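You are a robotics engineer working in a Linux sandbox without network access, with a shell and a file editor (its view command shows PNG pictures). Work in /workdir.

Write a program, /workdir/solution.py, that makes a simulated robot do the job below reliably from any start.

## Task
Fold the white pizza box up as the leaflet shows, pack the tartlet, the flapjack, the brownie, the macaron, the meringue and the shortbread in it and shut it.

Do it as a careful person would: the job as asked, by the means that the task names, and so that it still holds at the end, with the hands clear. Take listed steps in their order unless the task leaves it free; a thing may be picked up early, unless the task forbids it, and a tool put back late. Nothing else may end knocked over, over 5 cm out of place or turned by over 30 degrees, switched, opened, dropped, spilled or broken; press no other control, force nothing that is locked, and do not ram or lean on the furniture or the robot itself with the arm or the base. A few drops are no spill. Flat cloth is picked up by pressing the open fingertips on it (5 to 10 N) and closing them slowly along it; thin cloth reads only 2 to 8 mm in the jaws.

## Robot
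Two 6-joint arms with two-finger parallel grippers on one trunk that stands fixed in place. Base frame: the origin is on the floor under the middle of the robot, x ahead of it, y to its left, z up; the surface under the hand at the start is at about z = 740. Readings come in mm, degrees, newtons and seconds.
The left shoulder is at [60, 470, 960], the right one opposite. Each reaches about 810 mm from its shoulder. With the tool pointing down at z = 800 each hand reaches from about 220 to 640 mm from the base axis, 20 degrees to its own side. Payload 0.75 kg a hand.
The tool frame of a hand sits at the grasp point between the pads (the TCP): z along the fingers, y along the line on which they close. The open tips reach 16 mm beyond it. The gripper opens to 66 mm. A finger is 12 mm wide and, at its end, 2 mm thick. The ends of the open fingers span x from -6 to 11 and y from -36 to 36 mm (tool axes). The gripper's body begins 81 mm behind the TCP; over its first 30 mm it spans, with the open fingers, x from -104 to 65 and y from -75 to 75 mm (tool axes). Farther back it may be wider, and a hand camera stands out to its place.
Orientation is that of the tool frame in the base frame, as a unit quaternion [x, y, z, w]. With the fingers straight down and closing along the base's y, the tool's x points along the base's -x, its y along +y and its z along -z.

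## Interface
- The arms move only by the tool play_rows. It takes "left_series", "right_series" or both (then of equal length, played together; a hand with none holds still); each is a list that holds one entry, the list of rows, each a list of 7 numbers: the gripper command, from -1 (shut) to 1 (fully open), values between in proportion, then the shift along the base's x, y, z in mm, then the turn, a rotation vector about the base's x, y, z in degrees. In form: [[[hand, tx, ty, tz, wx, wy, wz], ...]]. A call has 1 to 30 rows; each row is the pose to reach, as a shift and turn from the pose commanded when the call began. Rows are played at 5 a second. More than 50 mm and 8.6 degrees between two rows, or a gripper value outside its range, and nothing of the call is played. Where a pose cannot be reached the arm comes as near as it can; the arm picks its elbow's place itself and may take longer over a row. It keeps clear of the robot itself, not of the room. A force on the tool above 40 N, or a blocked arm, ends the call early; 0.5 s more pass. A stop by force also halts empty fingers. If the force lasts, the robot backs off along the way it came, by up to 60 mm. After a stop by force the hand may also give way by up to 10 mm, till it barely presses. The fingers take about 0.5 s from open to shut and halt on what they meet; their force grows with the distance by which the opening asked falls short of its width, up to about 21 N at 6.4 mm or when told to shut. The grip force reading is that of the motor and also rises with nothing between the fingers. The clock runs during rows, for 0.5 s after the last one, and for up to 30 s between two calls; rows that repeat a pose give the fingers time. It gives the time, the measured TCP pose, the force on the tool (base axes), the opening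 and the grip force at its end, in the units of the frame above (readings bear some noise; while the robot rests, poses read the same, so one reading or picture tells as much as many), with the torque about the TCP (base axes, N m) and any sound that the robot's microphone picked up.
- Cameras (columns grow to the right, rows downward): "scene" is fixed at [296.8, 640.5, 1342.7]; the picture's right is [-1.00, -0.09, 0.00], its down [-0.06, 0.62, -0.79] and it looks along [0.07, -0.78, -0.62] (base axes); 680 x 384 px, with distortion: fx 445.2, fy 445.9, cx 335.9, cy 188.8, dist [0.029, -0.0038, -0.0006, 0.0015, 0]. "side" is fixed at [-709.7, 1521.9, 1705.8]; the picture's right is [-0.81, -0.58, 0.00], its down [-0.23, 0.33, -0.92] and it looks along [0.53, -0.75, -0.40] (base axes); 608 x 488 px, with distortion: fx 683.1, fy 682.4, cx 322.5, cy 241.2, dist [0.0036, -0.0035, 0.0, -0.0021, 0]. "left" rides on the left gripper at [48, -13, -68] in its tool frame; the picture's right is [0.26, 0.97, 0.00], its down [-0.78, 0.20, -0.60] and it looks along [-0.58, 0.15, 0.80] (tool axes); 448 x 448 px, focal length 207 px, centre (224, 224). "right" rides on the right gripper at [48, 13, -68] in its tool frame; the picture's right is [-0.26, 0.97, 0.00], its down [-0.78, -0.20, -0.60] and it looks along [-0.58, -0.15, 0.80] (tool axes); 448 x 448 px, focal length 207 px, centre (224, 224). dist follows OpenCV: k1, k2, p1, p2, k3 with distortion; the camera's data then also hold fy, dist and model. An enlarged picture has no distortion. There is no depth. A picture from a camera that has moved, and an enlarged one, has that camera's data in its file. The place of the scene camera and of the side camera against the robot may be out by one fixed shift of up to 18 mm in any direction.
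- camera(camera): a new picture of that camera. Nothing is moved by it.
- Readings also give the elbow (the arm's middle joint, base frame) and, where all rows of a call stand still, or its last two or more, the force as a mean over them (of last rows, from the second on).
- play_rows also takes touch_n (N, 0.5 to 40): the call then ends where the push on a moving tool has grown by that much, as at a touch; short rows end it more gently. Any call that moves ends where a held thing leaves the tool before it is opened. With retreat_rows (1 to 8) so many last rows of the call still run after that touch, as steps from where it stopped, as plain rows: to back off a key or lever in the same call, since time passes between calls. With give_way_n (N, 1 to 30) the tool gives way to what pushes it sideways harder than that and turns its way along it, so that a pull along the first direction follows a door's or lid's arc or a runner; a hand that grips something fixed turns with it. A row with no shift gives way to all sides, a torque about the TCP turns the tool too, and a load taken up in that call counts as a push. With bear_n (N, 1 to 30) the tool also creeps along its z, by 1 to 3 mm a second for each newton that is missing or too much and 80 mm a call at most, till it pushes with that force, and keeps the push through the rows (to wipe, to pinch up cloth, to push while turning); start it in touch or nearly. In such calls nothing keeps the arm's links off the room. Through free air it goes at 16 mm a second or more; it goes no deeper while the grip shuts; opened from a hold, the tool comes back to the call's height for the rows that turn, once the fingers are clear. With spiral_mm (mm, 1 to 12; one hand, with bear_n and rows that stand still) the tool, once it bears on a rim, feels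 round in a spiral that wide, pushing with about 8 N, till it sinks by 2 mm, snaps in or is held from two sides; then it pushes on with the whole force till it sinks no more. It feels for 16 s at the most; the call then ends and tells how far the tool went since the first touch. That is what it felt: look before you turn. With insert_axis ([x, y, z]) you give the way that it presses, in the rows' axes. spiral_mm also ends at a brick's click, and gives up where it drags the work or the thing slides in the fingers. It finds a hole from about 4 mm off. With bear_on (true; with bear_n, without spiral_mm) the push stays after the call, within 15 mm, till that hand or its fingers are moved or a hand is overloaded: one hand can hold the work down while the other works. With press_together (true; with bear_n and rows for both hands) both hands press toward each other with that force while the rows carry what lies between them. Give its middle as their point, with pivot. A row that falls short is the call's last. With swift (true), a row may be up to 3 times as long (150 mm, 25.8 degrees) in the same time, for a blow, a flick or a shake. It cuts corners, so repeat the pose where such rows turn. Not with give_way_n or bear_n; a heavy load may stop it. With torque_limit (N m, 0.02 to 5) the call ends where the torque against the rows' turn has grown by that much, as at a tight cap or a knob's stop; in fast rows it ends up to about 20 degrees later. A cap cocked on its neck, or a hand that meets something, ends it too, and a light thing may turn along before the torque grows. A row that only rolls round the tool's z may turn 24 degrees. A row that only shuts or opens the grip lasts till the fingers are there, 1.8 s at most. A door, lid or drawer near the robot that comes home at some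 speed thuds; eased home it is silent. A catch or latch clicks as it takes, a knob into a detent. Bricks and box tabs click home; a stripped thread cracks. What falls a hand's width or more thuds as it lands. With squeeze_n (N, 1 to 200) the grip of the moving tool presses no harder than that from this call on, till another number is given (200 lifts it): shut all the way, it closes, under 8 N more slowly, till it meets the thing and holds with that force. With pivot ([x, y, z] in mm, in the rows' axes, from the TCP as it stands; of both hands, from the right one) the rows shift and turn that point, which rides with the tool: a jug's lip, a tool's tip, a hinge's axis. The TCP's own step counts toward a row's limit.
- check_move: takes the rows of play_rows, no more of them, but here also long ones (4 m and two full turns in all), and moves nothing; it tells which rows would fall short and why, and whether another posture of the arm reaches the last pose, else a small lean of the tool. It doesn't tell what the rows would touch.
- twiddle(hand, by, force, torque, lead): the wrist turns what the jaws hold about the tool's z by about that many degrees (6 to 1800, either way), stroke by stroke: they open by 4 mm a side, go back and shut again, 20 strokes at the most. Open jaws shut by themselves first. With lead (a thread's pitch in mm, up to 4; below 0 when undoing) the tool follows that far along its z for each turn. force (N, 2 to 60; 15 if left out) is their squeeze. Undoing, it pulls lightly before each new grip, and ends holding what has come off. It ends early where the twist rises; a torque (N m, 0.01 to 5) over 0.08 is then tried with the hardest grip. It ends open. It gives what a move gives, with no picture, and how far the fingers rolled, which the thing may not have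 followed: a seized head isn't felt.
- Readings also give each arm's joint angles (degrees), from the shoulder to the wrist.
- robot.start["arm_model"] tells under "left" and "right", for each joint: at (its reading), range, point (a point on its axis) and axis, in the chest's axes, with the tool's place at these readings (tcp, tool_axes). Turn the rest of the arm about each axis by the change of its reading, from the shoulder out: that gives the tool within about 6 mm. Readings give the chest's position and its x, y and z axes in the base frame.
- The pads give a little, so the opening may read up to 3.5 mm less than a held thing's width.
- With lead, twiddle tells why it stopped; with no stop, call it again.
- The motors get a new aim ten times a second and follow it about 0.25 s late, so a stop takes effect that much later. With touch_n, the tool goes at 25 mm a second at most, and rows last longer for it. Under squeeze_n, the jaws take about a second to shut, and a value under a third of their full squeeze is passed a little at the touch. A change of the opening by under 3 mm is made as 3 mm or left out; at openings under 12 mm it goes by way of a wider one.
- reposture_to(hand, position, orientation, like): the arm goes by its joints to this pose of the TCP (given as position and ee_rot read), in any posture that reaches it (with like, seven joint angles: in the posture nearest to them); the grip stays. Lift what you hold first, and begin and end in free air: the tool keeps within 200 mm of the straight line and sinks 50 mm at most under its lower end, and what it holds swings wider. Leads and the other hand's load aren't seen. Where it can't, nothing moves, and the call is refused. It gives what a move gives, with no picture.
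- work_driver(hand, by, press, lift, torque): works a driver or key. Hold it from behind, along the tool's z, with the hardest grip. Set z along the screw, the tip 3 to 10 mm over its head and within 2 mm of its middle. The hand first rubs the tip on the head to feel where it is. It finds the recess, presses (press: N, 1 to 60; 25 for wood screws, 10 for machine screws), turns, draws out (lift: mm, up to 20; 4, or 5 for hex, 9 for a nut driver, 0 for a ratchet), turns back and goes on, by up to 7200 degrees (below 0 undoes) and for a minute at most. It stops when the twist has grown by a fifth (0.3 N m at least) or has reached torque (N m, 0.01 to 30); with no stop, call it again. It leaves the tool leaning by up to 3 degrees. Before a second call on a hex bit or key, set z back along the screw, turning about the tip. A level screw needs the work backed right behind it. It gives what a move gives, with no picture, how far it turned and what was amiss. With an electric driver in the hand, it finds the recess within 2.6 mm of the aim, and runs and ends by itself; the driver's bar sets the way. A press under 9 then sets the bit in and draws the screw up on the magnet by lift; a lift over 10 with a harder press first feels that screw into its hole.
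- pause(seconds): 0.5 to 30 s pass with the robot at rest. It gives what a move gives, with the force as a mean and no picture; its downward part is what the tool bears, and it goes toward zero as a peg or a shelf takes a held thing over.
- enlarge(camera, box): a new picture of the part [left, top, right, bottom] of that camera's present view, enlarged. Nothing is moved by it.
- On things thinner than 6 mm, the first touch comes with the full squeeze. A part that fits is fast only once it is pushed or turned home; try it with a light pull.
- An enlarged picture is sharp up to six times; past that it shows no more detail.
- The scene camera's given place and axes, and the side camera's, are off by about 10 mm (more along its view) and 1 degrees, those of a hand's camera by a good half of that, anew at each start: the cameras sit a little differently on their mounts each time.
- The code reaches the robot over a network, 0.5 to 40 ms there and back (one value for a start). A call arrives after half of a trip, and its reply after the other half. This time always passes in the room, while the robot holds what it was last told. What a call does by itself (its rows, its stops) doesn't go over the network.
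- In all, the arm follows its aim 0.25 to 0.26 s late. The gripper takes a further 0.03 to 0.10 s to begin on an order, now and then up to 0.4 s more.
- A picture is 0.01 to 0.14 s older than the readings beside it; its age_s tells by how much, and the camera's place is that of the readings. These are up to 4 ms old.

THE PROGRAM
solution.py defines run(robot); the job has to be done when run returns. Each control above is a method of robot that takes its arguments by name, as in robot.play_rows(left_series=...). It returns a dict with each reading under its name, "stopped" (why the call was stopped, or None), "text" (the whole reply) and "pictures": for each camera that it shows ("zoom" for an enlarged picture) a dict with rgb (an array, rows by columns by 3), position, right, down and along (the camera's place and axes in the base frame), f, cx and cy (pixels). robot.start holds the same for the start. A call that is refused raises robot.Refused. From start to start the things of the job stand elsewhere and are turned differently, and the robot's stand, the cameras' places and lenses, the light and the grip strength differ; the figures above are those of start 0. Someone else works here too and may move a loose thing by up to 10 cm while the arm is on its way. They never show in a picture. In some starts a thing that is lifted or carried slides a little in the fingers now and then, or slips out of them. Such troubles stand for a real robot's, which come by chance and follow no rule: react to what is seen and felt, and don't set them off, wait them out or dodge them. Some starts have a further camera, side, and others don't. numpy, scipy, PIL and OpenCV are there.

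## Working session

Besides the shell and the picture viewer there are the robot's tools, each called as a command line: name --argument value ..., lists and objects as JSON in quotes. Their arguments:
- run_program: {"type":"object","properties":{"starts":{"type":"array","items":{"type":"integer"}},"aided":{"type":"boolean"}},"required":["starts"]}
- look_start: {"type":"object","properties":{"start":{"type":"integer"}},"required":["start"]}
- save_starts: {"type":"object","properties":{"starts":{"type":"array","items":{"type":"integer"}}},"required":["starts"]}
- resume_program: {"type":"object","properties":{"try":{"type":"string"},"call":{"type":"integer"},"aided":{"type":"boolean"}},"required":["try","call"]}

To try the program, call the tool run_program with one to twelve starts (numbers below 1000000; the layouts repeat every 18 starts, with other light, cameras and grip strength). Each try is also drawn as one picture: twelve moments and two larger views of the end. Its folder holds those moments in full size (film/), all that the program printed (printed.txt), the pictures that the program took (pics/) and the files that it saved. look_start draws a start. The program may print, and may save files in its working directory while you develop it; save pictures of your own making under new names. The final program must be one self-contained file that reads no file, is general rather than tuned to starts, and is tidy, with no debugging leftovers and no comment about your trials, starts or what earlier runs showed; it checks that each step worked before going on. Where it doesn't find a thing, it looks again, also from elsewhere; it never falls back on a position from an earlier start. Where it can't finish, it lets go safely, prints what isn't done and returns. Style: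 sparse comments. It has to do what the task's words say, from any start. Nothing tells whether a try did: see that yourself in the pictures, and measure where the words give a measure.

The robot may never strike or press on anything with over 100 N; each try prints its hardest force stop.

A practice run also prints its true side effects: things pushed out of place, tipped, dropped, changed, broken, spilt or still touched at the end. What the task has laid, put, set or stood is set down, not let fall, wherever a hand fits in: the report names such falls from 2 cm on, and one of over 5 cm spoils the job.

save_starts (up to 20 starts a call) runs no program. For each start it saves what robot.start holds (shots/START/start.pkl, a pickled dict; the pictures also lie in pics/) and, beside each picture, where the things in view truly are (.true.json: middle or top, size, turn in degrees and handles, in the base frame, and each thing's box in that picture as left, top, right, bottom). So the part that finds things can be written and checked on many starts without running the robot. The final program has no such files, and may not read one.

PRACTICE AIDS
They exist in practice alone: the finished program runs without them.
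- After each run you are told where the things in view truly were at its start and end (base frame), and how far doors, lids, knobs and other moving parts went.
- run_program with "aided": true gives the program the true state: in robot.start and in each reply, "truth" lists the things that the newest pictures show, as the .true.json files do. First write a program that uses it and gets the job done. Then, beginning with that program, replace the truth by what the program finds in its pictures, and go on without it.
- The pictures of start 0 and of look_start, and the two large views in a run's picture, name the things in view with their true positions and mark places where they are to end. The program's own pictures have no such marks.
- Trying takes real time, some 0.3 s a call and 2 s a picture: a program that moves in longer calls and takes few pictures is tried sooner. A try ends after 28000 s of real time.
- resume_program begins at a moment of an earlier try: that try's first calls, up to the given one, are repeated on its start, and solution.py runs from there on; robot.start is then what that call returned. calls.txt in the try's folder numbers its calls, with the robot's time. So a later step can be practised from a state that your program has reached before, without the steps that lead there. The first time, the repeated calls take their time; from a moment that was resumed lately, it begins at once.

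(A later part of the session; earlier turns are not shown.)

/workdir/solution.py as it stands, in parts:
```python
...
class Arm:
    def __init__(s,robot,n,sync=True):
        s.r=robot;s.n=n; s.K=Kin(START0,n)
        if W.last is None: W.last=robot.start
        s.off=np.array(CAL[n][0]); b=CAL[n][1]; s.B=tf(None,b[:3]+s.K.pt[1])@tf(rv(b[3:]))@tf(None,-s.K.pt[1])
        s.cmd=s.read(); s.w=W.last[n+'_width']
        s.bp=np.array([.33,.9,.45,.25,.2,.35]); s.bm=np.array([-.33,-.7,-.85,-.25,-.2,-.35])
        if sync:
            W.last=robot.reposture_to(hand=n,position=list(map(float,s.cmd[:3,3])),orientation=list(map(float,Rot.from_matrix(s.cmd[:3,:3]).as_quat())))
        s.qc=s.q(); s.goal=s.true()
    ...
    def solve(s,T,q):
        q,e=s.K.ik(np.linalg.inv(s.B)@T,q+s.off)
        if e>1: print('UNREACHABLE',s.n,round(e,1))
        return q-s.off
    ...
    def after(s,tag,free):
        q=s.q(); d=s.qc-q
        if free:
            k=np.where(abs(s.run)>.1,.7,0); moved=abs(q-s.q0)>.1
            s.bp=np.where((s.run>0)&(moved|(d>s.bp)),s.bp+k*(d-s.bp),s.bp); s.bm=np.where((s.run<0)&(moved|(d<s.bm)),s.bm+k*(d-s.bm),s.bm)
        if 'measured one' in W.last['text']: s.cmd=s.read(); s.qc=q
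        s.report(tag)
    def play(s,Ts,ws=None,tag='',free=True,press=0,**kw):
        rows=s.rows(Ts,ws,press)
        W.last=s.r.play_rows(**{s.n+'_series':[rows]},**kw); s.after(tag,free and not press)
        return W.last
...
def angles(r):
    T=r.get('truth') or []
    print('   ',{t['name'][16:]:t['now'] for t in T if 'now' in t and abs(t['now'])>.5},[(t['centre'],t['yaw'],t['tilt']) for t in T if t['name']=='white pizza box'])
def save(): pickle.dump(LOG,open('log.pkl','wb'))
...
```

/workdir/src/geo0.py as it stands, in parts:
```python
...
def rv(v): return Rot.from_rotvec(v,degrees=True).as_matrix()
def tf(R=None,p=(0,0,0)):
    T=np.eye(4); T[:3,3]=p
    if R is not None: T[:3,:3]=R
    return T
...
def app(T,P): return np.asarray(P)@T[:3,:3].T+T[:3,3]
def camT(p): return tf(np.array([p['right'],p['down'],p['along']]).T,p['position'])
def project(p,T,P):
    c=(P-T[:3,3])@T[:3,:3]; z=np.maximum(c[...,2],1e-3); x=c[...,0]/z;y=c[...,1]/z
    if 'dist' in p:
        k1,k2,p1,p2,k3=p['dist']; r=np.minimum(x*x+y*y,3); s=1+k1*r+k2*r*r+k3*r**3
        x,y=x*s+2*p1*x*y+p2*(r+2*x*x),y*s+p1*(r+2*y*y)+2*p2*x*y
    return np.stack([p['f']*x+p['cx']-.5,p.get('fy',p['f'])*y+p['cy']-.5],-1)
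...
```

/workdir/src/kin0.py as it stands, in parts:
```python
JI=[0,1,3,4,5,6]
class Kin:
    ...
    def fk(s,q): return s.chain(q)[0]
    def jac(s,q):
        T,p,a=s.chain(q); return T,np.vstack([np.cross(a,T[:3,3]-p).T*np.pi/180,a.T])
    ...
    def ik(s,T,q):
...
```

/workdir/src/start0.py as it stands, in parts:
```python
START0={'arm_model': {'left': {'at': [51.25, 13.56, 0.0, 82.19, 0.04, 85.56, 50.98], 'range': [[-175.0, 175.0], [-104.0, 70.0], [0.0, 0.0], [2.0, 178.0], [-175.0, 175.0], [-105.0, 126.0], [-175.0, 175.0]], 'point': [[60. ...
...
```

View /workdir/v/m.png

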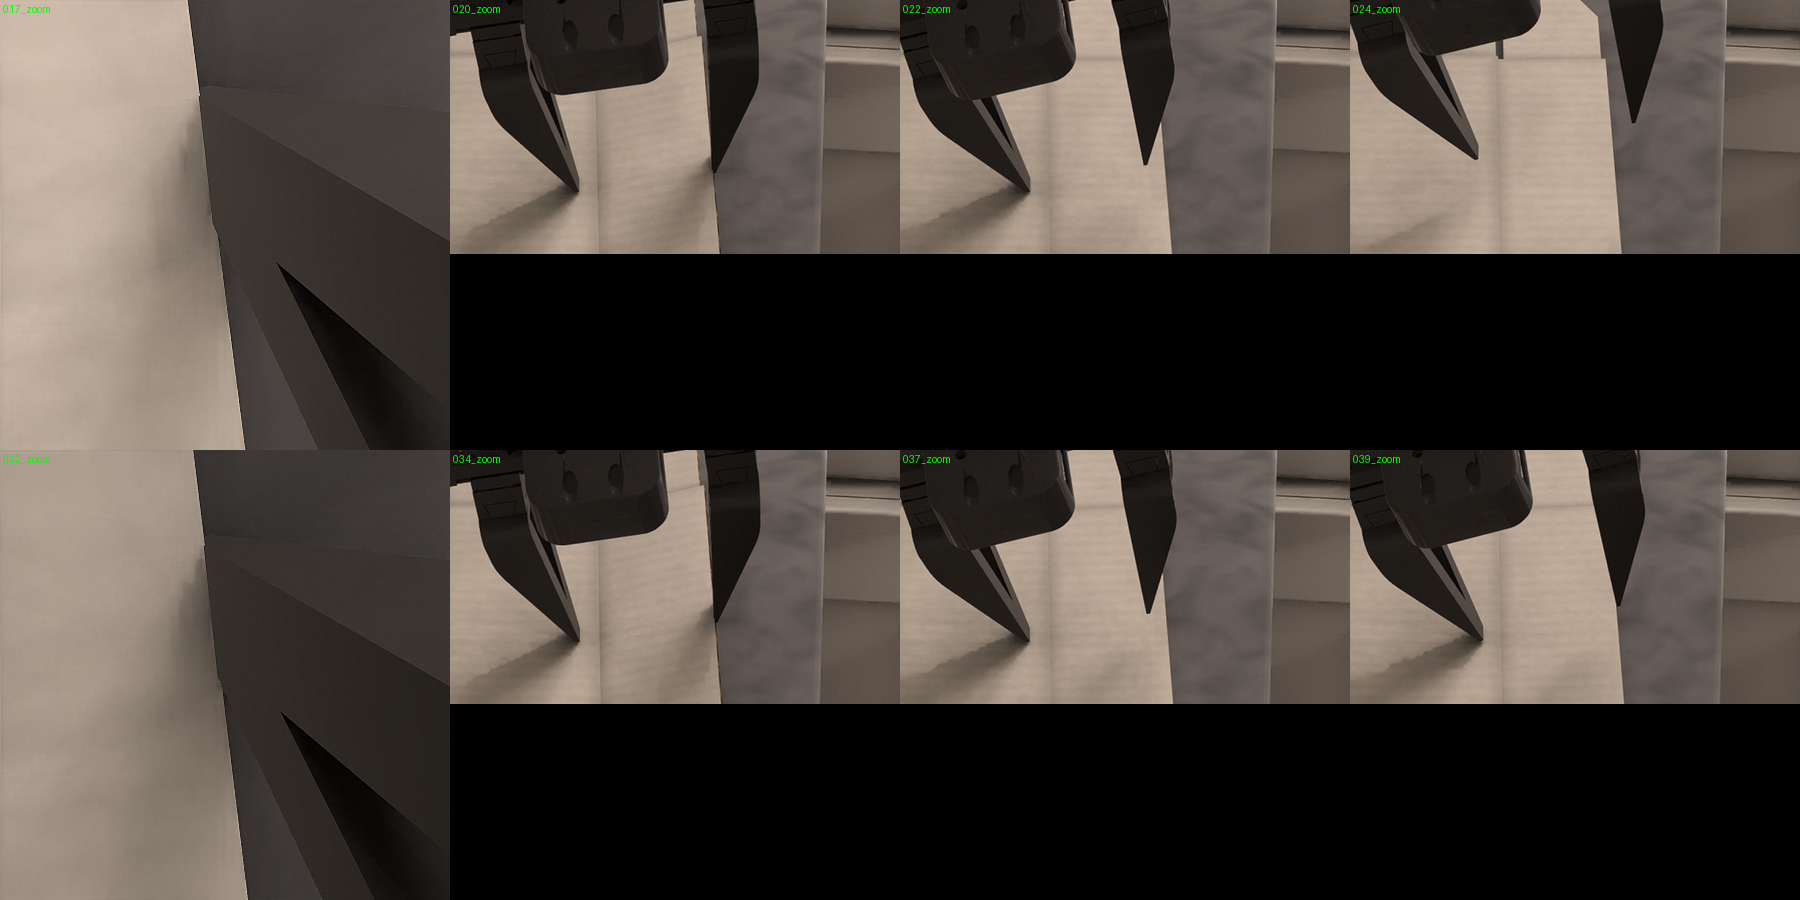

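```bash
cd /workdir; python3 - <<'E'
import pickle,numpy as np
for r in ('012','011','010'):
    L=pickle.load(open(f'runs/{r}_start0/log.pkl','rb'))
    for l in L:
        if l['arm']=='right' and l['tag'] in('press','close','turn'):
            p=l['reply']; print(r,l['tag'],p['right_ft_force'],p['right_torque'],p['right_width'],p['right_finger_force'])
print(L[-3]['reply']['text'])
E
```

```text
012 press [-1.9, -0.6, 22.3] [-0.04, 0.27, 0.11] 63.0 0.2
012 close [-3.0, -2.4, 20.3] [-0.02, -0.55, -0.06] 55.4 12.8
012 turn [-5.5, -3.8, 23.9] [-0.06, -0.76, -0.2] 55.0 12.0
012 turn [-7.6, -3.6, 25.0] [-0.1, -0.83, -0.18] 55.0 11.8
012 turn [-7.0, -4.0, 24.4] [-0.04, -0.83, -0.15] 55.0 11.7
012 turn [-6.8, -3.5, 23.6] [-0.06, -0.87, -0.16] 55.0 11.5
012 turn [-7.8, -3.9, 25.3] [-0.05, -0.91, -0.12] 54.7 11.1
012 turn [-6.2, -3.8, 24.3] [-0.04, -0.9, -0.18] 54.7 11.4
012 turn [-7.7, -2.4, 24.8] [0.0, -0.88, -0.09] 54.4 12.1
012 turn [1.6, 1.6, 9.1] [0.0, -0.1, 0.02] 27.8 2.0
011 press [-1.9, -1.4, 20.9] [-0.05, -0.77, 0.02] 62.7 0.2
011 close [-0.8, -1.3, 19.7] [-0.09, -0.47, 0.09] 55.4 12.4
011 turn [-5.5, -3.4, 22.9] [-0.03, -0.84, 0.02] 55.0 11.4
011 turn [3.2, 0.5, 15.0] [-0.07, -0.39, 0.06] 30.1 0.2
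011 turn [-1.2, 0.4, 4.2] [-0.01, -0.05, -0.03] 0.0 0.1
010 press [-4.0, -3.5, 19.7] [-0.09, -0.47, -0.07] 58.9 0.1
010 close [-1.0, -2.0, 17.9] [-0.13, -0.45, -0.05] 50.6 3.8
010 turn [-7.2, -4.7, 23.2] [-0.12, -0.69, -0.2] 50.2 3.3
010 turn [-7.8, -5.7, 24.6] [-0.14, -0.73, -0.18] 50.2 3.0
010 turn [2.2, -0.4, 15.6] [-0.1, -0.28, 0.04] 31.4 1.0
010 turn [3.5, 0.3, 12.3] [-0.04, -0.23, 0.03] 15.4 1.6
010 turn [0.9, 0.0, 6.2] [0.0, -0.1, -0.03] 0.0 9.9
010 turn [-1.8, -1.3, 1.1] [0.01, 0.01, -0.05] 0.0 9.9
time: 21.6
left_position: [103.4, 184.0, 1048.4]
left_ee_rot: [0.522, 0.853, 0.01, -0.023]
left_ft_force: [0.2, -2.1, 0.4]
left_torque: [-0.02, -0.01, 0.02]
left_width: 65.9
left_finger_force: 0.0
left_joint angles: [80.5, -11.5, 0.0, 104.9, 1.3, 89.1, 17.5]
left_elbow: [59.9, 471.9, 1266.0]
right_position: [340.1, -243.9, 764.2]
right_ee_rot: [0.716, -0.667, -0.153, 0.138]
right_ft_force: [0.9, 0.0, 6.2]
right_torque: [0.0, -0.1, -0.03]
right_width: 0.0
right_finger_force: 9.9
right_joint angles: [32.0, 35.7, 0.0, 102.1, 14.1, 63.3, -70.8]
right_elbow: [249.1, -352.1, 1168.9]
right joints allow a turn about the tool's z of: [240.0, -100.0]
chest position: [-0.0, 0.2, 960.0]
chest axes: [[1.0, 0.0, 0.0], [0.0, 1.0, -0.0001], [0.0, 0.0001, 1.0]]
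```

```bash
cd /workdir; cat > src/arm0.py <<'E'
import pickle,time,os
np.set_printoptions(suppress=True,linewidth=200,precision=1)
CAL={'right':([0.97,-0.22,0.44,-3.85,-2.78,1.53],[-7.1,5.5,-1.5,-.3,-.3,.1]),'left':([0.2,1.43,-0.27,-0.16,-2.14,2.67],[-6.1,-.6,1.2,-.2,-1,0])}
def rvec(R): return Rot.from_matrix(R).as_rotvec(degrees=True)
def down(yaw=0,tilt=(0,0,0)): return rv(tilt)@rv([0,0,yaw])@np.diag([-1.,1,-1])
def lerp(A,B,t): return tf(rv(t*rvec(B[:3,:3]@A[:3,:3].T))@A[:3,:3],A[:3,3]+t*(B[:3,3]-A[:3,3]))
class W: last=None; n=0; snap={}; arms={}; robot=None; ang={}; quiet=False; log=[]
BOX=tf(rv([0,0,-174.6]),[452.2,-228.2,740])
def call(name,**kw):
    W.n+=1; r=getattr(W.robot,name)(**kw)
    if 'right_position' in r: W.last=r
    return r
def snap(): W.snap[W.n]=pickle.dumps((BOX,{n:{k:v for k,v in a.__dict__.items() if k!='K'} for n,a in W.arms.items()},{k:v for k,v in W.last.items() if k!='pictures'}))
KP=np.array([1.8,4.8,4.0,1.0,1.8,.6])
class Arm:
    def __init__(s,n,st=None):
        s.n=n; s.K=Kin(START0,n); W.arms[n]=s
        if st: s.__dict__.update(st); return
        s.off=np.array(CAL[n][0]); b=CAL[n][1]; s.B=tf(None,b[:3]+s.K.pt[1])@tf(rv(b[3:]))@tf(None,-s.K.pt[1])
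        s.cmd=s.read(); s.w=W.last[n+'_width']; s.F=np.zeros(3)
        s.bp=np.array([.33,.9,.45,.25,.2,.35]); s.bm=np.array([-.33,-.7,-.85,-.25,-.2,-.35])
        call('reposture_to',hand=n,position=list(map(float,s.cmd[:3,3])),orientation=list(map(float,Rot.from_matrix(s.cmd[:3,:3]).as_quat())))
        s.qc=s.q(); s.goal=s.true(); s.qg=s.q()
    def read(s): return tf(Rot.from_quat(W.last[s.n+'_ee_rot']).as_matrix(),W.last[s.n+'_position'])
    def q(s): return s.K.ik(s.read(),np.array(W.last[s.n+'_joint angles'])[JI])[0]
    def true(s): return s.B@s.K.fk(s.q()+s.off)
    def width(s): return W.last[s.n+'_width']
    def solve(s,T,q):
        q,e=s.K.ik(np.linalg.inv(s.B)@T,q+s.off)
        if e>1: print('UNREACHABLE',s.n,round(e,1))
        return q-s.off
    def rows(s,Ts,ws=None,press=0):
        rows=[]; s.q0=qe=s.q(); q=qe.copy(); qe=qe.copy(); s.run=np.zeros(6); C=s.cmd
        Fs=np.array(press,float); Fs=np.array([0,0,-Fs]) if Fs.ndim==0 else Fs
        Fs=np.broadcast_to(Fs,(len(Ts),3))@BOX[:3,:3].T
        for i,T in enumerate(Ts):
            q=s.solve(T,q); d=q-qe; mv=abs(d)>.06
            s.run=np.where(mv,np.where(s.run*d>0,s.run+d,d),s.run); qe=np.where(mv,q,qe)
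            mid=(s.bp+s.bm)/2
            if Fs[i].any():
                J=s.K.jac(q)[1]; qc=q+np.where(mv,np.where(d>0,s.bp,s.bm),mid)+J[:3].T@Fs[i]*180/np.pi/1000/KP
            else: qc=np.where(s.run>0,qe+s.bp,np.where(s.run<0,qe+s.bm,np.clip(s.qc,qe+.7*s.bm+.3*s.bp,qe+.7*s.bp+.3*s.bm)))
            C=s.K.fk(qc)
            if ws is not None: s.w=float(np.clip(ws[i],0,66))
            rows.append([s.w/33-1,*map(float,C[:3,3]-s.cmd[:3,3]),*map(float,rvec(C[:3,:3]@s.cmd[:3,:3].T))])
        s.cmd=C; s.qc=qc; s.goal=Ts[-1]; s.F=Fs[-1]; s.loaded=bool(Fs.any())
        return rows
    def after(s,tag,free):
        q=s.q(); d=s.qc-q
        if 'measured one' in W.last['text']: s.cmd=s.read(); s.qc=q; s.report(tag); s.goal=s.true(); return
        if free and not s.loaded:
            k=np.where(abs(s.run)>.1,.7,0); moved=abs(q-s.q0)>.1
            s.bp=np.where((s.run>0)&(moved|(d>s.bp)),s.bp+k*(d-s.bp),s.bp); s.bm=np.where((s.run<0)&(moved|(d<s.bm)),s.bm+k*(d-s.bm),s.bm)
        s.report(tag)
    def play(s,Ts,ws=None,tag='',free=True,press=0,**kw):
        call('play_rows',**{s.n+'_series':[s.rows(Ts,ws,press)]},**kw); s.after(tag,free); snap()
        return W.last
    def report(s,tag=''):
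        T=s.true(); G=s.goal; tip=[0,0,16]; Rb=BOX[:3,:3].T
        extra=[l for l in W.last['text'].split('\n') if 'sound' in l or 'heard' in l]
        W.log.append((W.n,s.n,tag,T,G,{k:v for k,v in W.last.items() if k!='pictures'}))
        if tag or extra or W.last['stopped']:
            print(f"#{W.n}",s.n[0],tag,app(np.linalg.inv(BOX),app(T,tip)),'e',Rb@(app(T,tip)-app(G,tip)),'F',(Rb@W.last[s.n+'_ft_force']).round().astype(int),(Rb@W.last[s.n+'_torque']*100).round().astype(int),'w',s.width(),W.last[s.n+'_finger_force'],(W.last['stopped'] or '')[:90],*extra)
    def path(s,T,step=30,astep=7,hold=0):
        A=s.goal; n=int(max(1,np.ceil(np.linalg.norm(T[:3,3]-A[:3,3])/step),np.ceil(np.linalg.norm(rvec(T[:3,:3]@A[:3,:3].T))/astep)))
        return [lerp(A,T,min(i,n)/n) for i in range(1,n+1+hold)]
    def go(s,T,w=None,step=30,astep=7,hold=0,**kw):
        Ts=s.path(T,step,astep,hold)
        while Ts:
            s.play(Ts[:30],None if w is None else [w]*30,**kw); Ts=Ts[30:]
    def settle(s,n=2,tol=.7):
        for _ in range(n):
            if np.linalg.norm(app(s.true(),[0,0,16])-app(s.goal,[0,0,16]))<tol: break
            s.play([s.goal])
def tipT(P,R,y=0):
    R=BOX[:3,:3]@R; return tf(R,app(BOX,P)-R@[0,y,16])
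def zoom(P,half=110,cam='scene'):
    p=START0['pictures'][cam]; P=app(BOX,P); u,v=project(p,camT(p),P); h=half*p['f']/np.linalg.norm(P-p['position']); H,Wd=p['rgb'].shape[:2]; w=h*Wd/H
    r=call('enlarge',camera=cam,box=[int(max(0,u-w)),int(max(0,v-h)),int(min(Wd,u+w)),int(min(H,v+h))]); angles(r); return r
def angles(r):
    T=r.get('truth') or []; A={t['name'][16:]:t['now'] for t in T if 'now' in t}
    print('   ',{k:v for k,v in A.items() if abs(v)>.4 and abs(v-W.ang.get(k,0))>.15 or abs(v-W.ang.get(k,0))>.5},*[(t['centre'],t['yaw'],t['tilt']) for t in T if t['name']=='white pizza box']); W.ang.update(A)
def hz(n='right',box=(100,60,360,320)):
    r=call('enlarge',camera=n,box=list(box)); angles(r); return r
def rebox(r):
    for t in r.get('truth') or []:
        if t['name']=='white pizza box':
            d=np.array(t['centre'][:2])-BOX[:2,3]
            if abs(d).max()>1.2: BOX[:2,3]+=d
            a=np.degrees(np.arctan2(BOX[1,0],BOX[0,0])); da=(t['yaw']-a+180)%360-180
            if abs(da)>1: BOX[:3,:3]=rv([0,0,t['yaw']])
def inbox(A): return np.linalg.inv(BOX)@A.true()
def run(robot):
    W.robot=robot; W.last=robot.start
    if RESUME:
        B,st,W.last=pickle.loads(RESUME[1]); BOX[:]=B; W.n=RESUME[0]; R=Arm('right',st['right']); L=Arm('left',st['left'])
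    else: R=Arm('right'); L=Arm('left')
    try: main(R,L)
    finally: pickle.dump((W.snap,W.log),open('log.pkl','wb'))
E
cat > mk0.sh <<'E'
cat src/geo0.py src/kin0.py src/start0.py src/arm0.py src/prim0.py - > solution.py
python3 - "$@" >> solution.py <<'P'
import sys,glob,pickle
if len(sys.argv)>2:
    s=pickle.load(open(glob.glob(f'runs/{int(sys.argv[1]):03d}*')[0]+'/log.pkl','rb'))[0]; print('RESUME=',(int(sys.argv[2]),s[int(sys.argv[2])]))
else: print('RESUME=None')
P
E
touch src/prim0.py
sh mk0.sh <<'E'
def main(R,L):
    L.go(tf(down(-60),[100,170,1050]))
    x=91
    def P(psi,w,z=2.8): return tipT([x,0,z],down(-90,[0,-psi,0]),-w/2)
    v=-2.5
    R.go(P(v,64,30),w=64); R.settle(1)
    R.go(P(v,64,8),step=8); R.settle(2)
    R.go(P(v,64),press=24,hold=1,tag='press')
    R.play([P(v,w) for w in (62,60,58,57,57)],[60,56,52,52,52],press=24,tag='close')
    R.play([P(a,56) for a in (0,2,4,6,4,2,1,0)],press=24,tag='prelift'); zoom([120,0,30],50)
    R.play([P(0,w) for w in (58,60,62,62)],[58,62,62,62],press=24,tag='open'); zoom([120,0,30],50)
    R.play([P(v,62)]*2,press=24,tag='down')
    R.play([P(v,w) for w in (60,58,57,57)],[56,51,51,51],press=26,tag='close'); zoom([120,0,30],50)
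    w=R.width(); a0=v
    for top in (8,14,20,26,34,42):
        th=np.radians((top+2.5)*1.17+2.9); d=np.hypot(101.5+48.1*np.cos(th)-(149.6-w),48.1*np.sin(th)-1.4)
        R.play([P(a,d) for a in np.linspace(a0,top,4)[1:]],[d-6.5]*3,press=[-4,0,-26],tag='turn'); r=zoom([120,0,30],50); a0=top
        if W.last['right_finger_force']<5: break
    R.play([P(top,w) for w in np.linspace(w,66,4)],np.linspace(w,66,4),press=8,tag='open'); zoom([120,0,30],70)
    call('pause',seconds=5); zoom([120,0,30],70)
E
```

```text
(no output)
```

run_program --starts '[0]' --aided true

```text
start 0: the program ran to its end; ended at 32 s after 27 calls; force stops 0; side effects: tb box is still touched; picture: runs/014_start0/film.png
truly, at the start (base frame, mm): white pizza box middle [452.0, -228.0, 741.0], turned -175.0 degrees; tartlet middle [434.0, 248.0, 753.0], turned -114.0 degrees; white pizza box inside top [452.0, -230.0, 743.0], turned -175.0 degrees; flapjack middle [395.0, 176.0, 753.0], turned -30.0 degrees; brownie middle [510.0, 208.0, 754.0], turned -123.0 degrees; macaron middle [471.0, 135.0, 754.0], turned -111.0 degrees; meringue middle [586.0, 167.0, 754.0], turned -25.0 degrees; shortbread middle [547.0, 95.0, 752.0], turned -32.0 degrees; white pizza box right front ear middle [315.0, -108.0, 741.0], turned to -0.0 degrees (shut 90.0, open 0.0); white pizza box right side middle [327.0, -240.0, 741.0], turned to 0.0 degrees (shut 90.0, open 0.0); white pizza box front wall middle [440.0, -98.0, 741.0], turned to -0.0 degrees (shut 90.0, open 0.0); small baking tray middle [490.0, 171.0, 744.0], turned -118.0 degrees; white pizza box wall top middle [437.0, -70.0, 741.0], turned to 0.0 degrees (shut 90.0, open 0.0); white pizza box inner wall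 middle [435.0, -44.0, 741.0], turned to 0.0 degrees (shut 90.0, open 0.0); white pizza box right back ear middle [339.0, -369.0, 741.0], turned to 0.0 degrees (shut 90.0, open 0.0); white pizza box left front ear middle [564.0, -84.0, 741.0], turned to -0.0 degrees (shut 90.0, open 0.0)
truly, at the end (base frame, mm): white pizza box middle [459.0, -228.0, 741.0], turned -176.0 degrees; tartlet middle [434.0, 248.0, 753.0], turned -114.0 degrees; white pizza box inside top [459.0, -229.0, 743.0], turned -176.0 degrees; flapjack middle [395.0, 176.0, 753.0], turned -30.0 degrees; brownie middle [510.0, 208.0, 754.0], turned -123.0 degrees; macaron middle [471.0, 135.0, 754.0], turned -111.0 degrees; meringue middle [586.0, 167.0, 754.0], turned -25.0 degrees; shortbread middle [547.0, 95.0, 752.0], turned -32.0 degrees; white pizza box right side middle [334.0, -237.0, 744.0], turned to 5.3 degrees (shut 90.0, open 0.0); white pizza box right back ear middle [344.0, -367.0, 744.0], turned to 0.1 degrees (shut 90.0, open 0.0); white pizza box right front ear middle [324.0, -105.0, 744.0], turned to 0.0 degrees (shut 90.0, open 0.0); white pizza box back wall middle [469.0, -358.0, 742.0], turned to 0.1 degrees (shut 90.0, open 0.0); white pizza box front wall middle [449.0, -97.0, 742.0], turned to 0.3 degrees (shut 90.0, open 0.0); white pizza box wall top middle [447.0, -70.0, 742.0], turned to 0.0 degrees (shut 90.0, open 0.0); white pizza box inner wall middle [444.0, -43.0, 742.0], turned to 0.0 degrees (shut 90.0, open 0.0); white pizza box left side middle [584.0, -218.0, 742.0], turned to -0.0 degrees (shut 90.0, open 0.0)
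truly, parts that move: white pizza box right front ear turns from 90 (shut) to 0 (open) degrees: -0 at the start, -0 to -0 on the way, 0 at the end; white pizza box right side turns from 90 (shut) to 0 (open) degrees: 0 at the start, 0 to 20.3 on the way, 5.3 at the end; white pizza box front wall turns from 90 (shut) to 0 (open) degrees: -0 at the start, -0 to 0.3 on the way, 0.3 at the end; white pizza box wall top turns from 90 (shut) to 0 (open) degrees: 0 at the start, 0 to 0 on the way, 0 at the end; white pizza box inner wall turns from 90 (shut) to 0 (open) degrees: 0 at the start, 0 to 0 on the way, 0 at the end; white pizza box right back ear turns from 90 (shut) to 0 (open) degrees: 0 at the start, 0 to 0.1 on the way, 0.1 at the end; white pizza box left front ear turns from 90 (shut) to 0 (open) degrees: -0 at the start, -0 to -0 on the way, -0 at the end; white pizza box back wall turns from 90 (shut) to 0 (open) degrees: -0 at the start, -0 to 0.2 on the way, 0.1 at the end
#9 r press [125.2   2.9   1.7] e [2.3 2.9 0.3] F [ 3  3 24] [ 16  74 -15] w 65.3 0.1 
#10 r close [120.8   2.9   1.5] e [ 1.3  2.9 -0. ] F [ 1  1 24] [17 76 -6] w 54.7 6.3 
#11 r prelift [120.8   2.8   3.1] e [1.8 2.8 0.3] F [-1  0 17] [13 54  1] w 54.7 6.3 
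    {'right side': 3.6} ([452.0, -228.0, 741.0], -175.0, 0)
#13 r open [122.8   1.9   2.9] e [0.8 1.9 0.1] F [ 1 -1 19] [ 7 61  0] w 61.4 0.0 
    {'right side': 1.1} ([453.0, -227.0, 741.0], -175.0, 0)
#15 r down [122.7   2.1   1.7] e [0.8 2.1 0.3] F [ 2  2 22] [14 70 -6] w 61.1 0.1 
#16 r close [120.7   2.1   1.4] e [ 1.2  2.1 -0.1] F [ 1  1 25] [ 16  70 -11] w 54.4 6.6 
    {'right side': 1.3} ([452.0, -228.0, 741.0], -175.0, 0)
#18 r turn [120.5   1.3   6.5] e [ 2.8  1.3 -0.1] F [10  3 26] [  9  90 -11] w 53.8 12.5 
    {'right side': 13.3} ([452.0, -228.0, 741.0], -175.0, 0)
#20 r turn [119.4   1.3   9.6] e [2.4 1.3 0.4] F [11  4 28] [13 88 -8] w 53.4 12.3 
    {'right side': 20.3} ([452.0, -228.0, 741.0], -175.0, 0)
#22 r turn [117.2   0.9  10.6] e [ 1.3  0.9 -1.3] F [ 8  1 24] [12 42 -3] w 43.8 0.1 
    {'right side': 5.3} ([455.0, -228.0, 741.0], -175.0, 0)
#24 r open [123.4   1.   14.9] e [1.4 1.  0.8] F [-2 -1  8] [ 4 20 -1] w 65.3 0.0 
    {} ([459.0, -228.0, 741.0], -176.0, 0)
    {} ([459.0, -228.0, 741.0], -176.0, 0)
```

```bash
cd /workdir; sh mk0.sh 14 24 <<'E'
def main(R,L):
    rebox(zoom([120,0,30],50))
    x=91
    def P(psi,w,z=2.8): return tipT([x,0,z],down(-90,[0,-psi,0]),-w/2)
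    v=-2.5
    R.go(P(20,64,10),w=64); R.go(P(v,64,10),w=64); R.settle(2)
    R.go(P(v,64),press=24,hold=1,tag='press')
    R.play([P(v,w) for w in (62,60,58,57,57)],[60,56,52,50,50],press=26,tag='close');  zoom([120,0,30],50)
    w=R.width(); a0=v
    for top in (8,14,20,26,34,42):
        th=np.radians((top+2.5)*1.17+5); d=np.hypot(101.5+48.1*np.cos(th)-(149.6-w),48.1*np.sin(th)-1.4)
        R.play([P(a,d) for a in np.linspace(a0,top,4)[1:]],[d-9.5]*3,press=[-2,0,-28],tag='turn'); r=zoom([120,0,30],50); a0=top
        if W.last['right_finger_force']<5: break
    w=R.width()
    R.play([P(top,w) for w in np.linspace(w,66,8)],np.linspace(w,66,8),press=8,tag='open'); zoom([120,0,30],70)
    call('pause',seconds=5); zoom([120,0,30],70)
E
```

```text
(no output)
```

resume_program --try "014_start0" --call 24 --aided true

```text
start 0: the program ran to its end; ended at 48 s after 24 calls; force stops 0; side effects: tb box is still touched; picture: runs/015_start0/film.png
truly, at the start (base frame, mm): white pizza box middle [452.0, -228.0, 741.0], turned -175.0 degrees; tartlet middle [434.0, 248.0, 753.0], turned -114.0 degrees; white pizza box inside top [452.0, -230.0, 743.0], turned -175.0 degrees; flapjack middle [395.0, 176.0, 753.0], turned -30.0 degrees; brownie middle [510.0, 208.0, 754.0], turned -123.0 degrees; macaron middle [471.0, 135.0, 754.0], turned -111.0 degrees; meringue middle [586.0, 167.0, 754.0], turned -25.0 degrees; shortbread middle [547.0, 95.0, 752.0], turned -32.0 degrees; white pizza box right front ear middle [315.0, -108.0, 741.0], turned to -0.0 degrees (shut 90.0, open 0.0); white pizza box right side middle [327.0, -240.0, 741.0], turned to 0.0 degrees (shut 90.0, open 0.0); white pizza box front wall middle [440.0, -98.0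, 741.0], turned to -0.0 degrees (shut 90.0, open 0.0); small baking tray middle [490.0, 171.0, 744.0], turned -118.0 degrees; white pizza box wall top middle [437.0, -70.0, 741.0], turned to 0.0 degrees (shut 90.0, open 0.0); white pizza box inner wall middle [435.0, -44.0, 741.0], turned to 0.0 degrees (shut 90.0, open 0.0); white pizza box right back ear middle [339.0, -369.0, 741.0], turned to 0.0 degrees (shut 90.0, open 0.0); white pizza box left front ear middle [564.0, -84.0, 741.0], turned to -0.0 degrees (shut 90.0, open 0.0)
truly, at the end (base frame, mm): white pizza box middle [466.0, -227.0, 741.0], turned -176.0 degrees; tartlet middle [434.0, 248.0, 753.0], turned -114.0 degrees; white pizza box inside top [466.0, -229.0, 743.0], turned -176.0 degrees; flapjack middle [395.0, 176.0, 753.0], turned -30.0 degrees; brownie middle [510.0, 208.0, 754.0], turned -123.0 degrees; macaron middle [471.0, 135.0, 754.0], turned -111.0 degrees; meringue middle [586.0, 167.0, 754.0], turned -25.0 degrees; shortbread middle [547.0, 95.0, 752.0], turned -32.0 degrees; white pizza box right side middle [342.0, -235.0, 750.0], turned to 19.5 degrees (shut 90.0, open 0.0); white pizza box right back ear middle [350.0, -365.0, 749.0], turned to 0.0 degrees (shut 90.0, open 0.0); white pizza box right front ear middle [333.0, -103.0, 750.0], turned to 0.1 degrees (shut 90.0, open 0.0); white pizza box back wall middle [474.0, -358.0, 742.0], turned to 0.1 degrees (shut 90.0, open 0.0); white pizza box front wall middle [457.0, -97.0, 742.0], turned to 0.6 degrees (shut 90.0, open 0.0); white pizza box wall top middle [455.0, -69.0, 742.0], turned to 0.0 degrees (shut 90.0, open 0.0); white pizza box inner wall middle [454.0, -43.0, 742.0], turned to -0.0 degrees (shut 90.0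, open 0.0); white pizza box left side middle [591.0, -219.0, 742.0], turned to 0.0 degrees (shut 90.0, open 0.0)
truly, parts that move: white pizza box right front ear turns from 90 (shut) to 0 (open) degrees: -0 at the start, -0 to 0.1 on the way, 0.1 at the end; white pizza box right side turns from 90 (shut) to 0 (open) degrees: 0 at the start, 0 to 48.9 on the way, 19.5 at the end; white pizza box front wall turns from 90 (shut) to 0 (open) degrees: -0 at the start, -0 to 0.6 on the way, 0.6 at the end; white pizza box wall top turns from 90 (shut) to 0 (open) degrees: 0 at the start, 0 to 0 on the way, 0 at the end; white pizza box inner wall turns from 90 (shut) to 0 (open) degrees: 0 at the start, 0 to 0 on the way, -0 at the end; white pizza box right back ear turns from 90 (shut) to 0 (open) degrees: 0 at the start, 0 to 0.1 on the way, 0 at the end; white pizza box left front ear turns from 90 (shut) to 0 (open) degrees: -0 at the start, -0 to -0 on the way, -0 at the end; white pizza box back wall turns from 90 (shut) to 0 (open) degrees: -0 at the start, -0 to 0.2 on the way, 0.1 at the end
    {'right side': 5.3} ([459.0, -228.0, 741.0], -176.0, 0)
#30 r press [125.4   3.4   1.3] e [ 2.4  3.4 -0.1] F [ 5  1 24] [14 85 -7] w 65.0 0.1 
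#31 r close [120.3   3.4   1.6] e [0.8 3.4 0. ] F [ 2  2 23] [ 6 64 -5] w 54.4 7.7 
    {} ([459.0, -228.0, 741.0], -176.0, 0)
#33 r turn [120.5   2.9   6.7] e [2.9 2.9 0.2] F [ 9  4 30] [ 3 88  2] w 50.9 13.6 
    {'right side': 17.7} ([459.0, -228.0, 741.0], -176.0, 0)
#35 r turn [119.9   2.7   9.4] e [3.  2.7 0.2] F [ 9  5 31] [ 1 89  2] w 50.6 13.0 
    {'right side': 24.5} ([459.0, -228.0, 741.0], -176.0, 0)
#37 r turn [118.6   2.4  12. ] e [2.7 2.4 0.2] F [11  5 32] [16 80  1] w 50.2 12.4 
    {'right side': 31.1} ([459.0, -228.0, 741.0], -176.0, 0)
#39 r turn [117.4   2.4  14.4] e [2.8 2.4 0.1] F [11  4 33] [11 74  0] w 49.6 11.3 
    {'right side': 37.4} ([459.0, -227.0, 741.0], -176.0, 0)
#41 r turn [115.8   2.1  16.5] e [ 3.4  2.1 -0.7] F [12  4 32] [18 58  2] w 44.8 8.6 
    {'right side': 41.0, 'front wall': 0.6} ([462.0, -227.0, 741.0], -176.0, 0)
#43 r turn [113.6   2.   19.4] e [ 3.7  2.  -0.3] F [11  5 33] [15 44 17] w 44.5 12.0 
    {'right side': 48.9} ([462.0, -227.0, 741.0], -176.0, 0)
#45 r open [117.4   0.9  25.7] e [1.9 0.9 0.8] F [ 1 -1 10] [ 1 -2  0] w 63.7 0.0 
    {'right side': 19.5} ([466.0, -227.0, 741.0], -176.0, 0)
    {} ([466.0, -227.0, 741.0], -176.0, 0)
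```

```bash
cd /workdir; sh mk0.sh 15 45 <<'E'
def main(R,L):
    rebox(zoom([120,0,30],50))
    x=95
    def P(psi,w,z=2.8): return tipT([x,0,z],down(-90,[0,-psi,0]),-w/2)
    def E(th): return np.array([101.5-x,-1.4])+48.1*np.array([np.cos(np.radians(th)),np.sin(np.radians(th))])+1.4*np.array([np.sin(np.radians(th)),-np.cos(np.radians(th))])
    def wd(th,psi):
        e=E(th); c,s=np.cos(np.radians(psi)),np.sin(np.radians(psi)); d=e@[-s,c]; return e@[c,s]-.115*d,d
    from scipy.optimize import brentq
    for k in range(3):
        th0=W.ang['right side']
        R.go(P(20,64,10),w=64); R.go(P(0,64,10),w=64); R.settle(1)
        w0,d0=wd(th0,0)
        R.go(P(0,62),press=20,hold=1,tag='press')
        R.play([P(0,w) for w in np.linspace(62,w0,5)],np.linspace(60,w0-3,5),press=22,tag='close');  zoom([120,0,30],50)
        d0+=2
        for seg in ([5,10,15,20,25],[30,35,40,45,48]):
            ths=[brentq(lambda t:wd(t,a)[1]-min(d0,44),a,a+80) for a in seg]; ws=[wd(t,a)[0] for t,a in zip(ths,seg)]
            R.play([P(a,w) for a,w in zip(seg,ws)],np.array(ws)-7,press=24,tag='turn'); print(ths[-1],ws[-1]); zoom([120,0,30],50)
        if k:
            w=R.width(); ws=np.linspace(w,3,8)
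            R.play([P(48,w) for w in ws],ws-5,press=22,tag='shut'); zoom([120,0,30],50)
        w=R.width()
        R.play([P(48,w) for w in np.linspace(w,66,10)],np.linspace(w,66,10),press=8,tag='open'); rebox(zoom([120,0,30],70))
E
```

```text
(no output)
```

resume_program --try "015_start0" --call 45 --aided true

```text
start 0: the program crashed; ended at 75 s after 33 calls; force stops 0; side effects: tb box is still touched; tb box right side is still touched; picture: runs/016_start0/film.png
truly, at the start (base frame, mm): white pizza box middle [452.0, -228.0, 741.0], turned -175.0 degrees; tartlet middle [434.0, 248.0, 753.0], turned -114.0 degrees; white pizza box inside top [452.0, -230.0, 743.0], turned -175.0 degrees; flapjack middle [395.0, 176.0, 753.0], turned -30.0 degrees; brownie middle [510.0, 208.0, 754.0], turned -123.0 degrees; macaron middle [471.0, 135.0, 754.0], turned -111.0 degrees; meringue middle [586.0, 167.0, 754.0], turned -25.0 degrees; shortbread middle [547.0, 95.0, 752.0], turned -32.0 degrees; white pizza box right front ear middle [315.0, -108.0, 741.0], turned to -0.0 degrees (shut 90.0, open 0.0); white pizza box right side middle [327.0, -240.0, 741.0], turned to 0.0 degrees (shut 90.0, open 0.0); white pizza box front wall middle [440.0, -98.0, 741.0], turned to -0.0 degrees (shut 90.0, open 0.0); small baking tray middle [490.0, 171.0, 744.0], turned -118.0 degrees; white pizza box wall top middle [437.0, -70.0, 741.0], turned to 0.0 degrees (shut 90.0, open 0.0); white pizza box inner wall middle [435.0, -44.0, 741.0], turned to 0.0 degrees (shut 90.0, open 0.0); white pizza box right back ear middle [339.0, -369.0, 741.0], turned to 0.0 degrees (shut 90.0, open 0.0); white pizza box left front ear middle [564.0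, -84.0, 741.0], turned to -0.0 degrees (shut 90.0, open 0.0)
truly, at the end (base frame, mm): white pizza box middle [461.0, -226.0, 741.0], turned -178.0 degrees; tartlet middle [434.0, 248.0, 753.0], turned -114.0 degrees; white pizza box inside top [461.0, -228.0, 743.0], turned -178.0 degrees; flapjack middle [395.0, 176.0, 753.0], turned -30.0 degrees; brownie middle [510.0, 208.0, 754.0], turned -123.0 degrees; macaron middle [471.0, 135.0, 754.0], turned -111.0 degrees; meringue middle [586.0, 167.0, 754.0], turned -25.0 degrees; shortbread middle [547.0, 95.0, 752.0], turned -32.0 degrees; white pizza box right side middle [355.0, -231.0, 765.0], turned to 78.4 degrees (shut 90.0, open 0.0); white pizza box right back ear middle [360.0, -361.0, 765.0], turned to -0.1 degrees (shut 90.0, open 0.0); white pizza box right front ear middle [349.0, -98.0, 765.0], turned to -0.2 degrees (shut 90.0, open 0.0); white pizza box back wall middle [467.0, -357.0, 741.0], turned to 0.1 degrees (shut 90.0, open 0.0); white pizza box front wall middle [456.0, -96.0, 742.0], turned to 0.2 degrees (shut 90.0, open 0.0); white pizza box wall top middle [455.0, -68.0, 742.0], turned to 0.0 degrees (shut 90.0, open 0.0); white pizza box inner wall middle [453.0, -41.0, 742.0], turned to -0.0 degrees (shut 90.0, open 0.0); white pizza box left side middle [587.0, -221.0, 742.0], turned to 0.1 degrees (shut 90.0, open 0.0)
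truly, parts that move: white pizza box right front ear turns from 90 (shut) to 0 (open) degrees: -0 at the start, -6.8 to 0.1 on the way, -0.2 at the end; white pizza box right side turns from 90 (shut) to 0 (open) degrees: 0 at the start, 0 to 138.3 on the way, 78.4 at the end; white pizza box front wall turns from 90 (shut) to 0 (open) degrees: -0 at the start, -0 to 0.6 on the way, 0.2 at the end; white pizza box wall top turns from 90 (shut) to 0 (open) degrees: 0 at the start, 0 to 0 on the way, 0 at the end; white pizza box inner wall turns from 90 (shut) to 0 (open) degrees: 0 at the start, 0 to 0 on the way, -0 at the end; white pizza box right back ear turns from 90 (shut) to 0 (open) degrees: 0 at the start, -6.8 to 0.1 on the way, -0.1 at the end; white pizza box left front ear turns from 90 (shut) to 0 (open) degrees: -0 at the start, -0 to -0 on the way, -0 at the end; white pizza box back wall turns from 90 (shut) to 0 (open) degrees: 0.1 at the start, 0 to 0.2 on the way, 0.1 at the end
 0.1] F [ 6  4 27] [17 64  3] w 45.4 9.4 
50.38068768520637 47.59310990418015
    {'right side': 46.7} ([467.0, -227.0, 741.0], -177.0, 0)
#55 r turn [111.8   2.1  20.1] e [1.8 2.1 0.6] F [ 8  4 29] [ 0 32  7] w 41.6 10.8 
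75.67917724750147 44.79114354382378
    {'right side': 68.9} ([467.0, -227.0, 741.0], -177.0, 0)
#57 r open [117.7   1.   27.2] e [ 0.7  1.  -0.1] F [0 1 9] [-16   2  -5] w 63.4 0.0 
    {'right side': 33.6} ([469.0, -227.0, 742.0], -177.0, 0)
#62 r press [126.9   1.5   2.9] e [0.9 1.5 0.1] F [ 4  3 21] [19 63 -9] w 64.3 0.1 
#63 r close [118.7   1.5   2.9] e [1.4 1.5 0.1] F [ 5  2 23] [ 9 54 -8] w 42.6 2.2 
    {'right side': 34.0} ([467.0, -227.0, 741.0], -177.0, 0)
#65 r turn [112.4   0.8  10.3] e [-0.6  0.8 -0.9] F [ 4  2 26] [20 51  0] w 33.3 0.0 
65.33817801401283 39.873175505116784
    {'right side': 72.8} ([467.0, -227.0, 741.0], -177.0, 0)
#67 r turn [106.    0.4  14.3] e [-1.2  0.4 -2. ] F [ 4  0 24] [-8 17 -5] w 28.8 0.1 
91.06193825982419 36.41149552810983
    {'right side': 100.5} ([467.0, -227.0, 741.0], -177.0, 0)
#69 r shut [98.7  1.1  4.4] e [2.7 1.1 0.4] F [ 7  3 28] [-23 -10 -43] w 2.9 19.6 
    {'right side': 138.3, 'right back ear': -6.8, 'right front ear': -6.8} ([466.0, -228.0, 741.0], -177.0, 0)
#71 r open [115.5  -0.   27.6] e [-1.6 -0.   0.3] F [-5 -1  7] [12  7 29] w 64.6 0.1 
    {'right side': 72.2, 'right back ear': -0.1, 'right front ear': -0.2} ([471.0, -225.0, 741.0], -177.0, 0)
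#76 r press [128.1   2.2   3. ] e [2.1 2.2 0.2] F [ 4  3 20] [18 67 -9] w 65.0 0.0 
#77 r close [111.4   1.4   2.9] e [7.6 1.4 0.1] F [10  4 28] [15 22 -5] w 12.8 0.1 
    {'right side': 78.4} ([461.0, -226.0, 741.0], -178.0, 0)
Traceback (most recent call last):
  File "solution.py", line 191, in run
    try: main(R,L)
         ~~~~^^^^^
  File "solution.py", line 209, in main
    ths=[brentq(lambda t:wd(t,a)[1]-min(d0,44),a,a+80) for a in seg]; ws=[wd(t,a)[0] for t,a in zip(ths,seg)]
         ~~~~~~^^^^^^^^^^^^^^^^^^^^^^^^^^^^^^^^^^^^^^^
ValueError: f(a) and f(b) must have different signs
```

```bash
cd /workdir; sh mk0.sh 16 71 <<'E'
def main(R,L):
    rebox(zoom([120,0,30],50))
    x=95
    def P(psi,w,z=2.8): return tipT([x,0,z],down(-90,[0,-psi,0]),-w/2)
    def mv(psi,ws,tag,press=10): R.play([P(psi,w) for w in ws],ws,press=press,tag=tag)
    for hold in (0,15):
        for a,b in ((62,40),(40,30),(30,20),(20,10),(10,2)):
            mv(48,np.linspace(a,b,4),'shut')
            if not hold: zoom([110,0,30],60)
        if hold: call('pause',seconds=hold)
        mv(48,np.linspace(4,62,14),'open'); rebox(zoom([110,0,30],60))
    call('pause',seconds=15); zoom([110,0,30],60)
    R.go(P(48,64,15),w=64); R.go(P(20,64,15),w=64)
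    x=75; R.go(P(30,64,8),w=64); R.go(P(30,64),press=8,tag='press'); zoom([90,0,30],60)
    x=60; R.go(P(30,64,6),w=64,step=8)
    x=45; R.go(P(30,64,4),w=64,step=8);R.go(P(30,64),press=8,tag='press');rebox(zoom([90,0,30],60))
    mv(30,np.linspace(64,30,6),'shut'); zoom([90,0,30],60)
    R.play([P(a,30) for a in (24,18,12,12)],press=10,tag='flat'); zoom([90,0,30],60)
    R.play([P(a,w) for a,w in ((20,32),(28,36),(35,42),(42,50),(48,58),(48,64))],[32,36,42,50,58,64],press=8,tag='open'); zoom([90,0,30],60)
    R.go(P(48,64,60),step=10); zoom([90,0,30],60)
E
```

```text
(no output)
```

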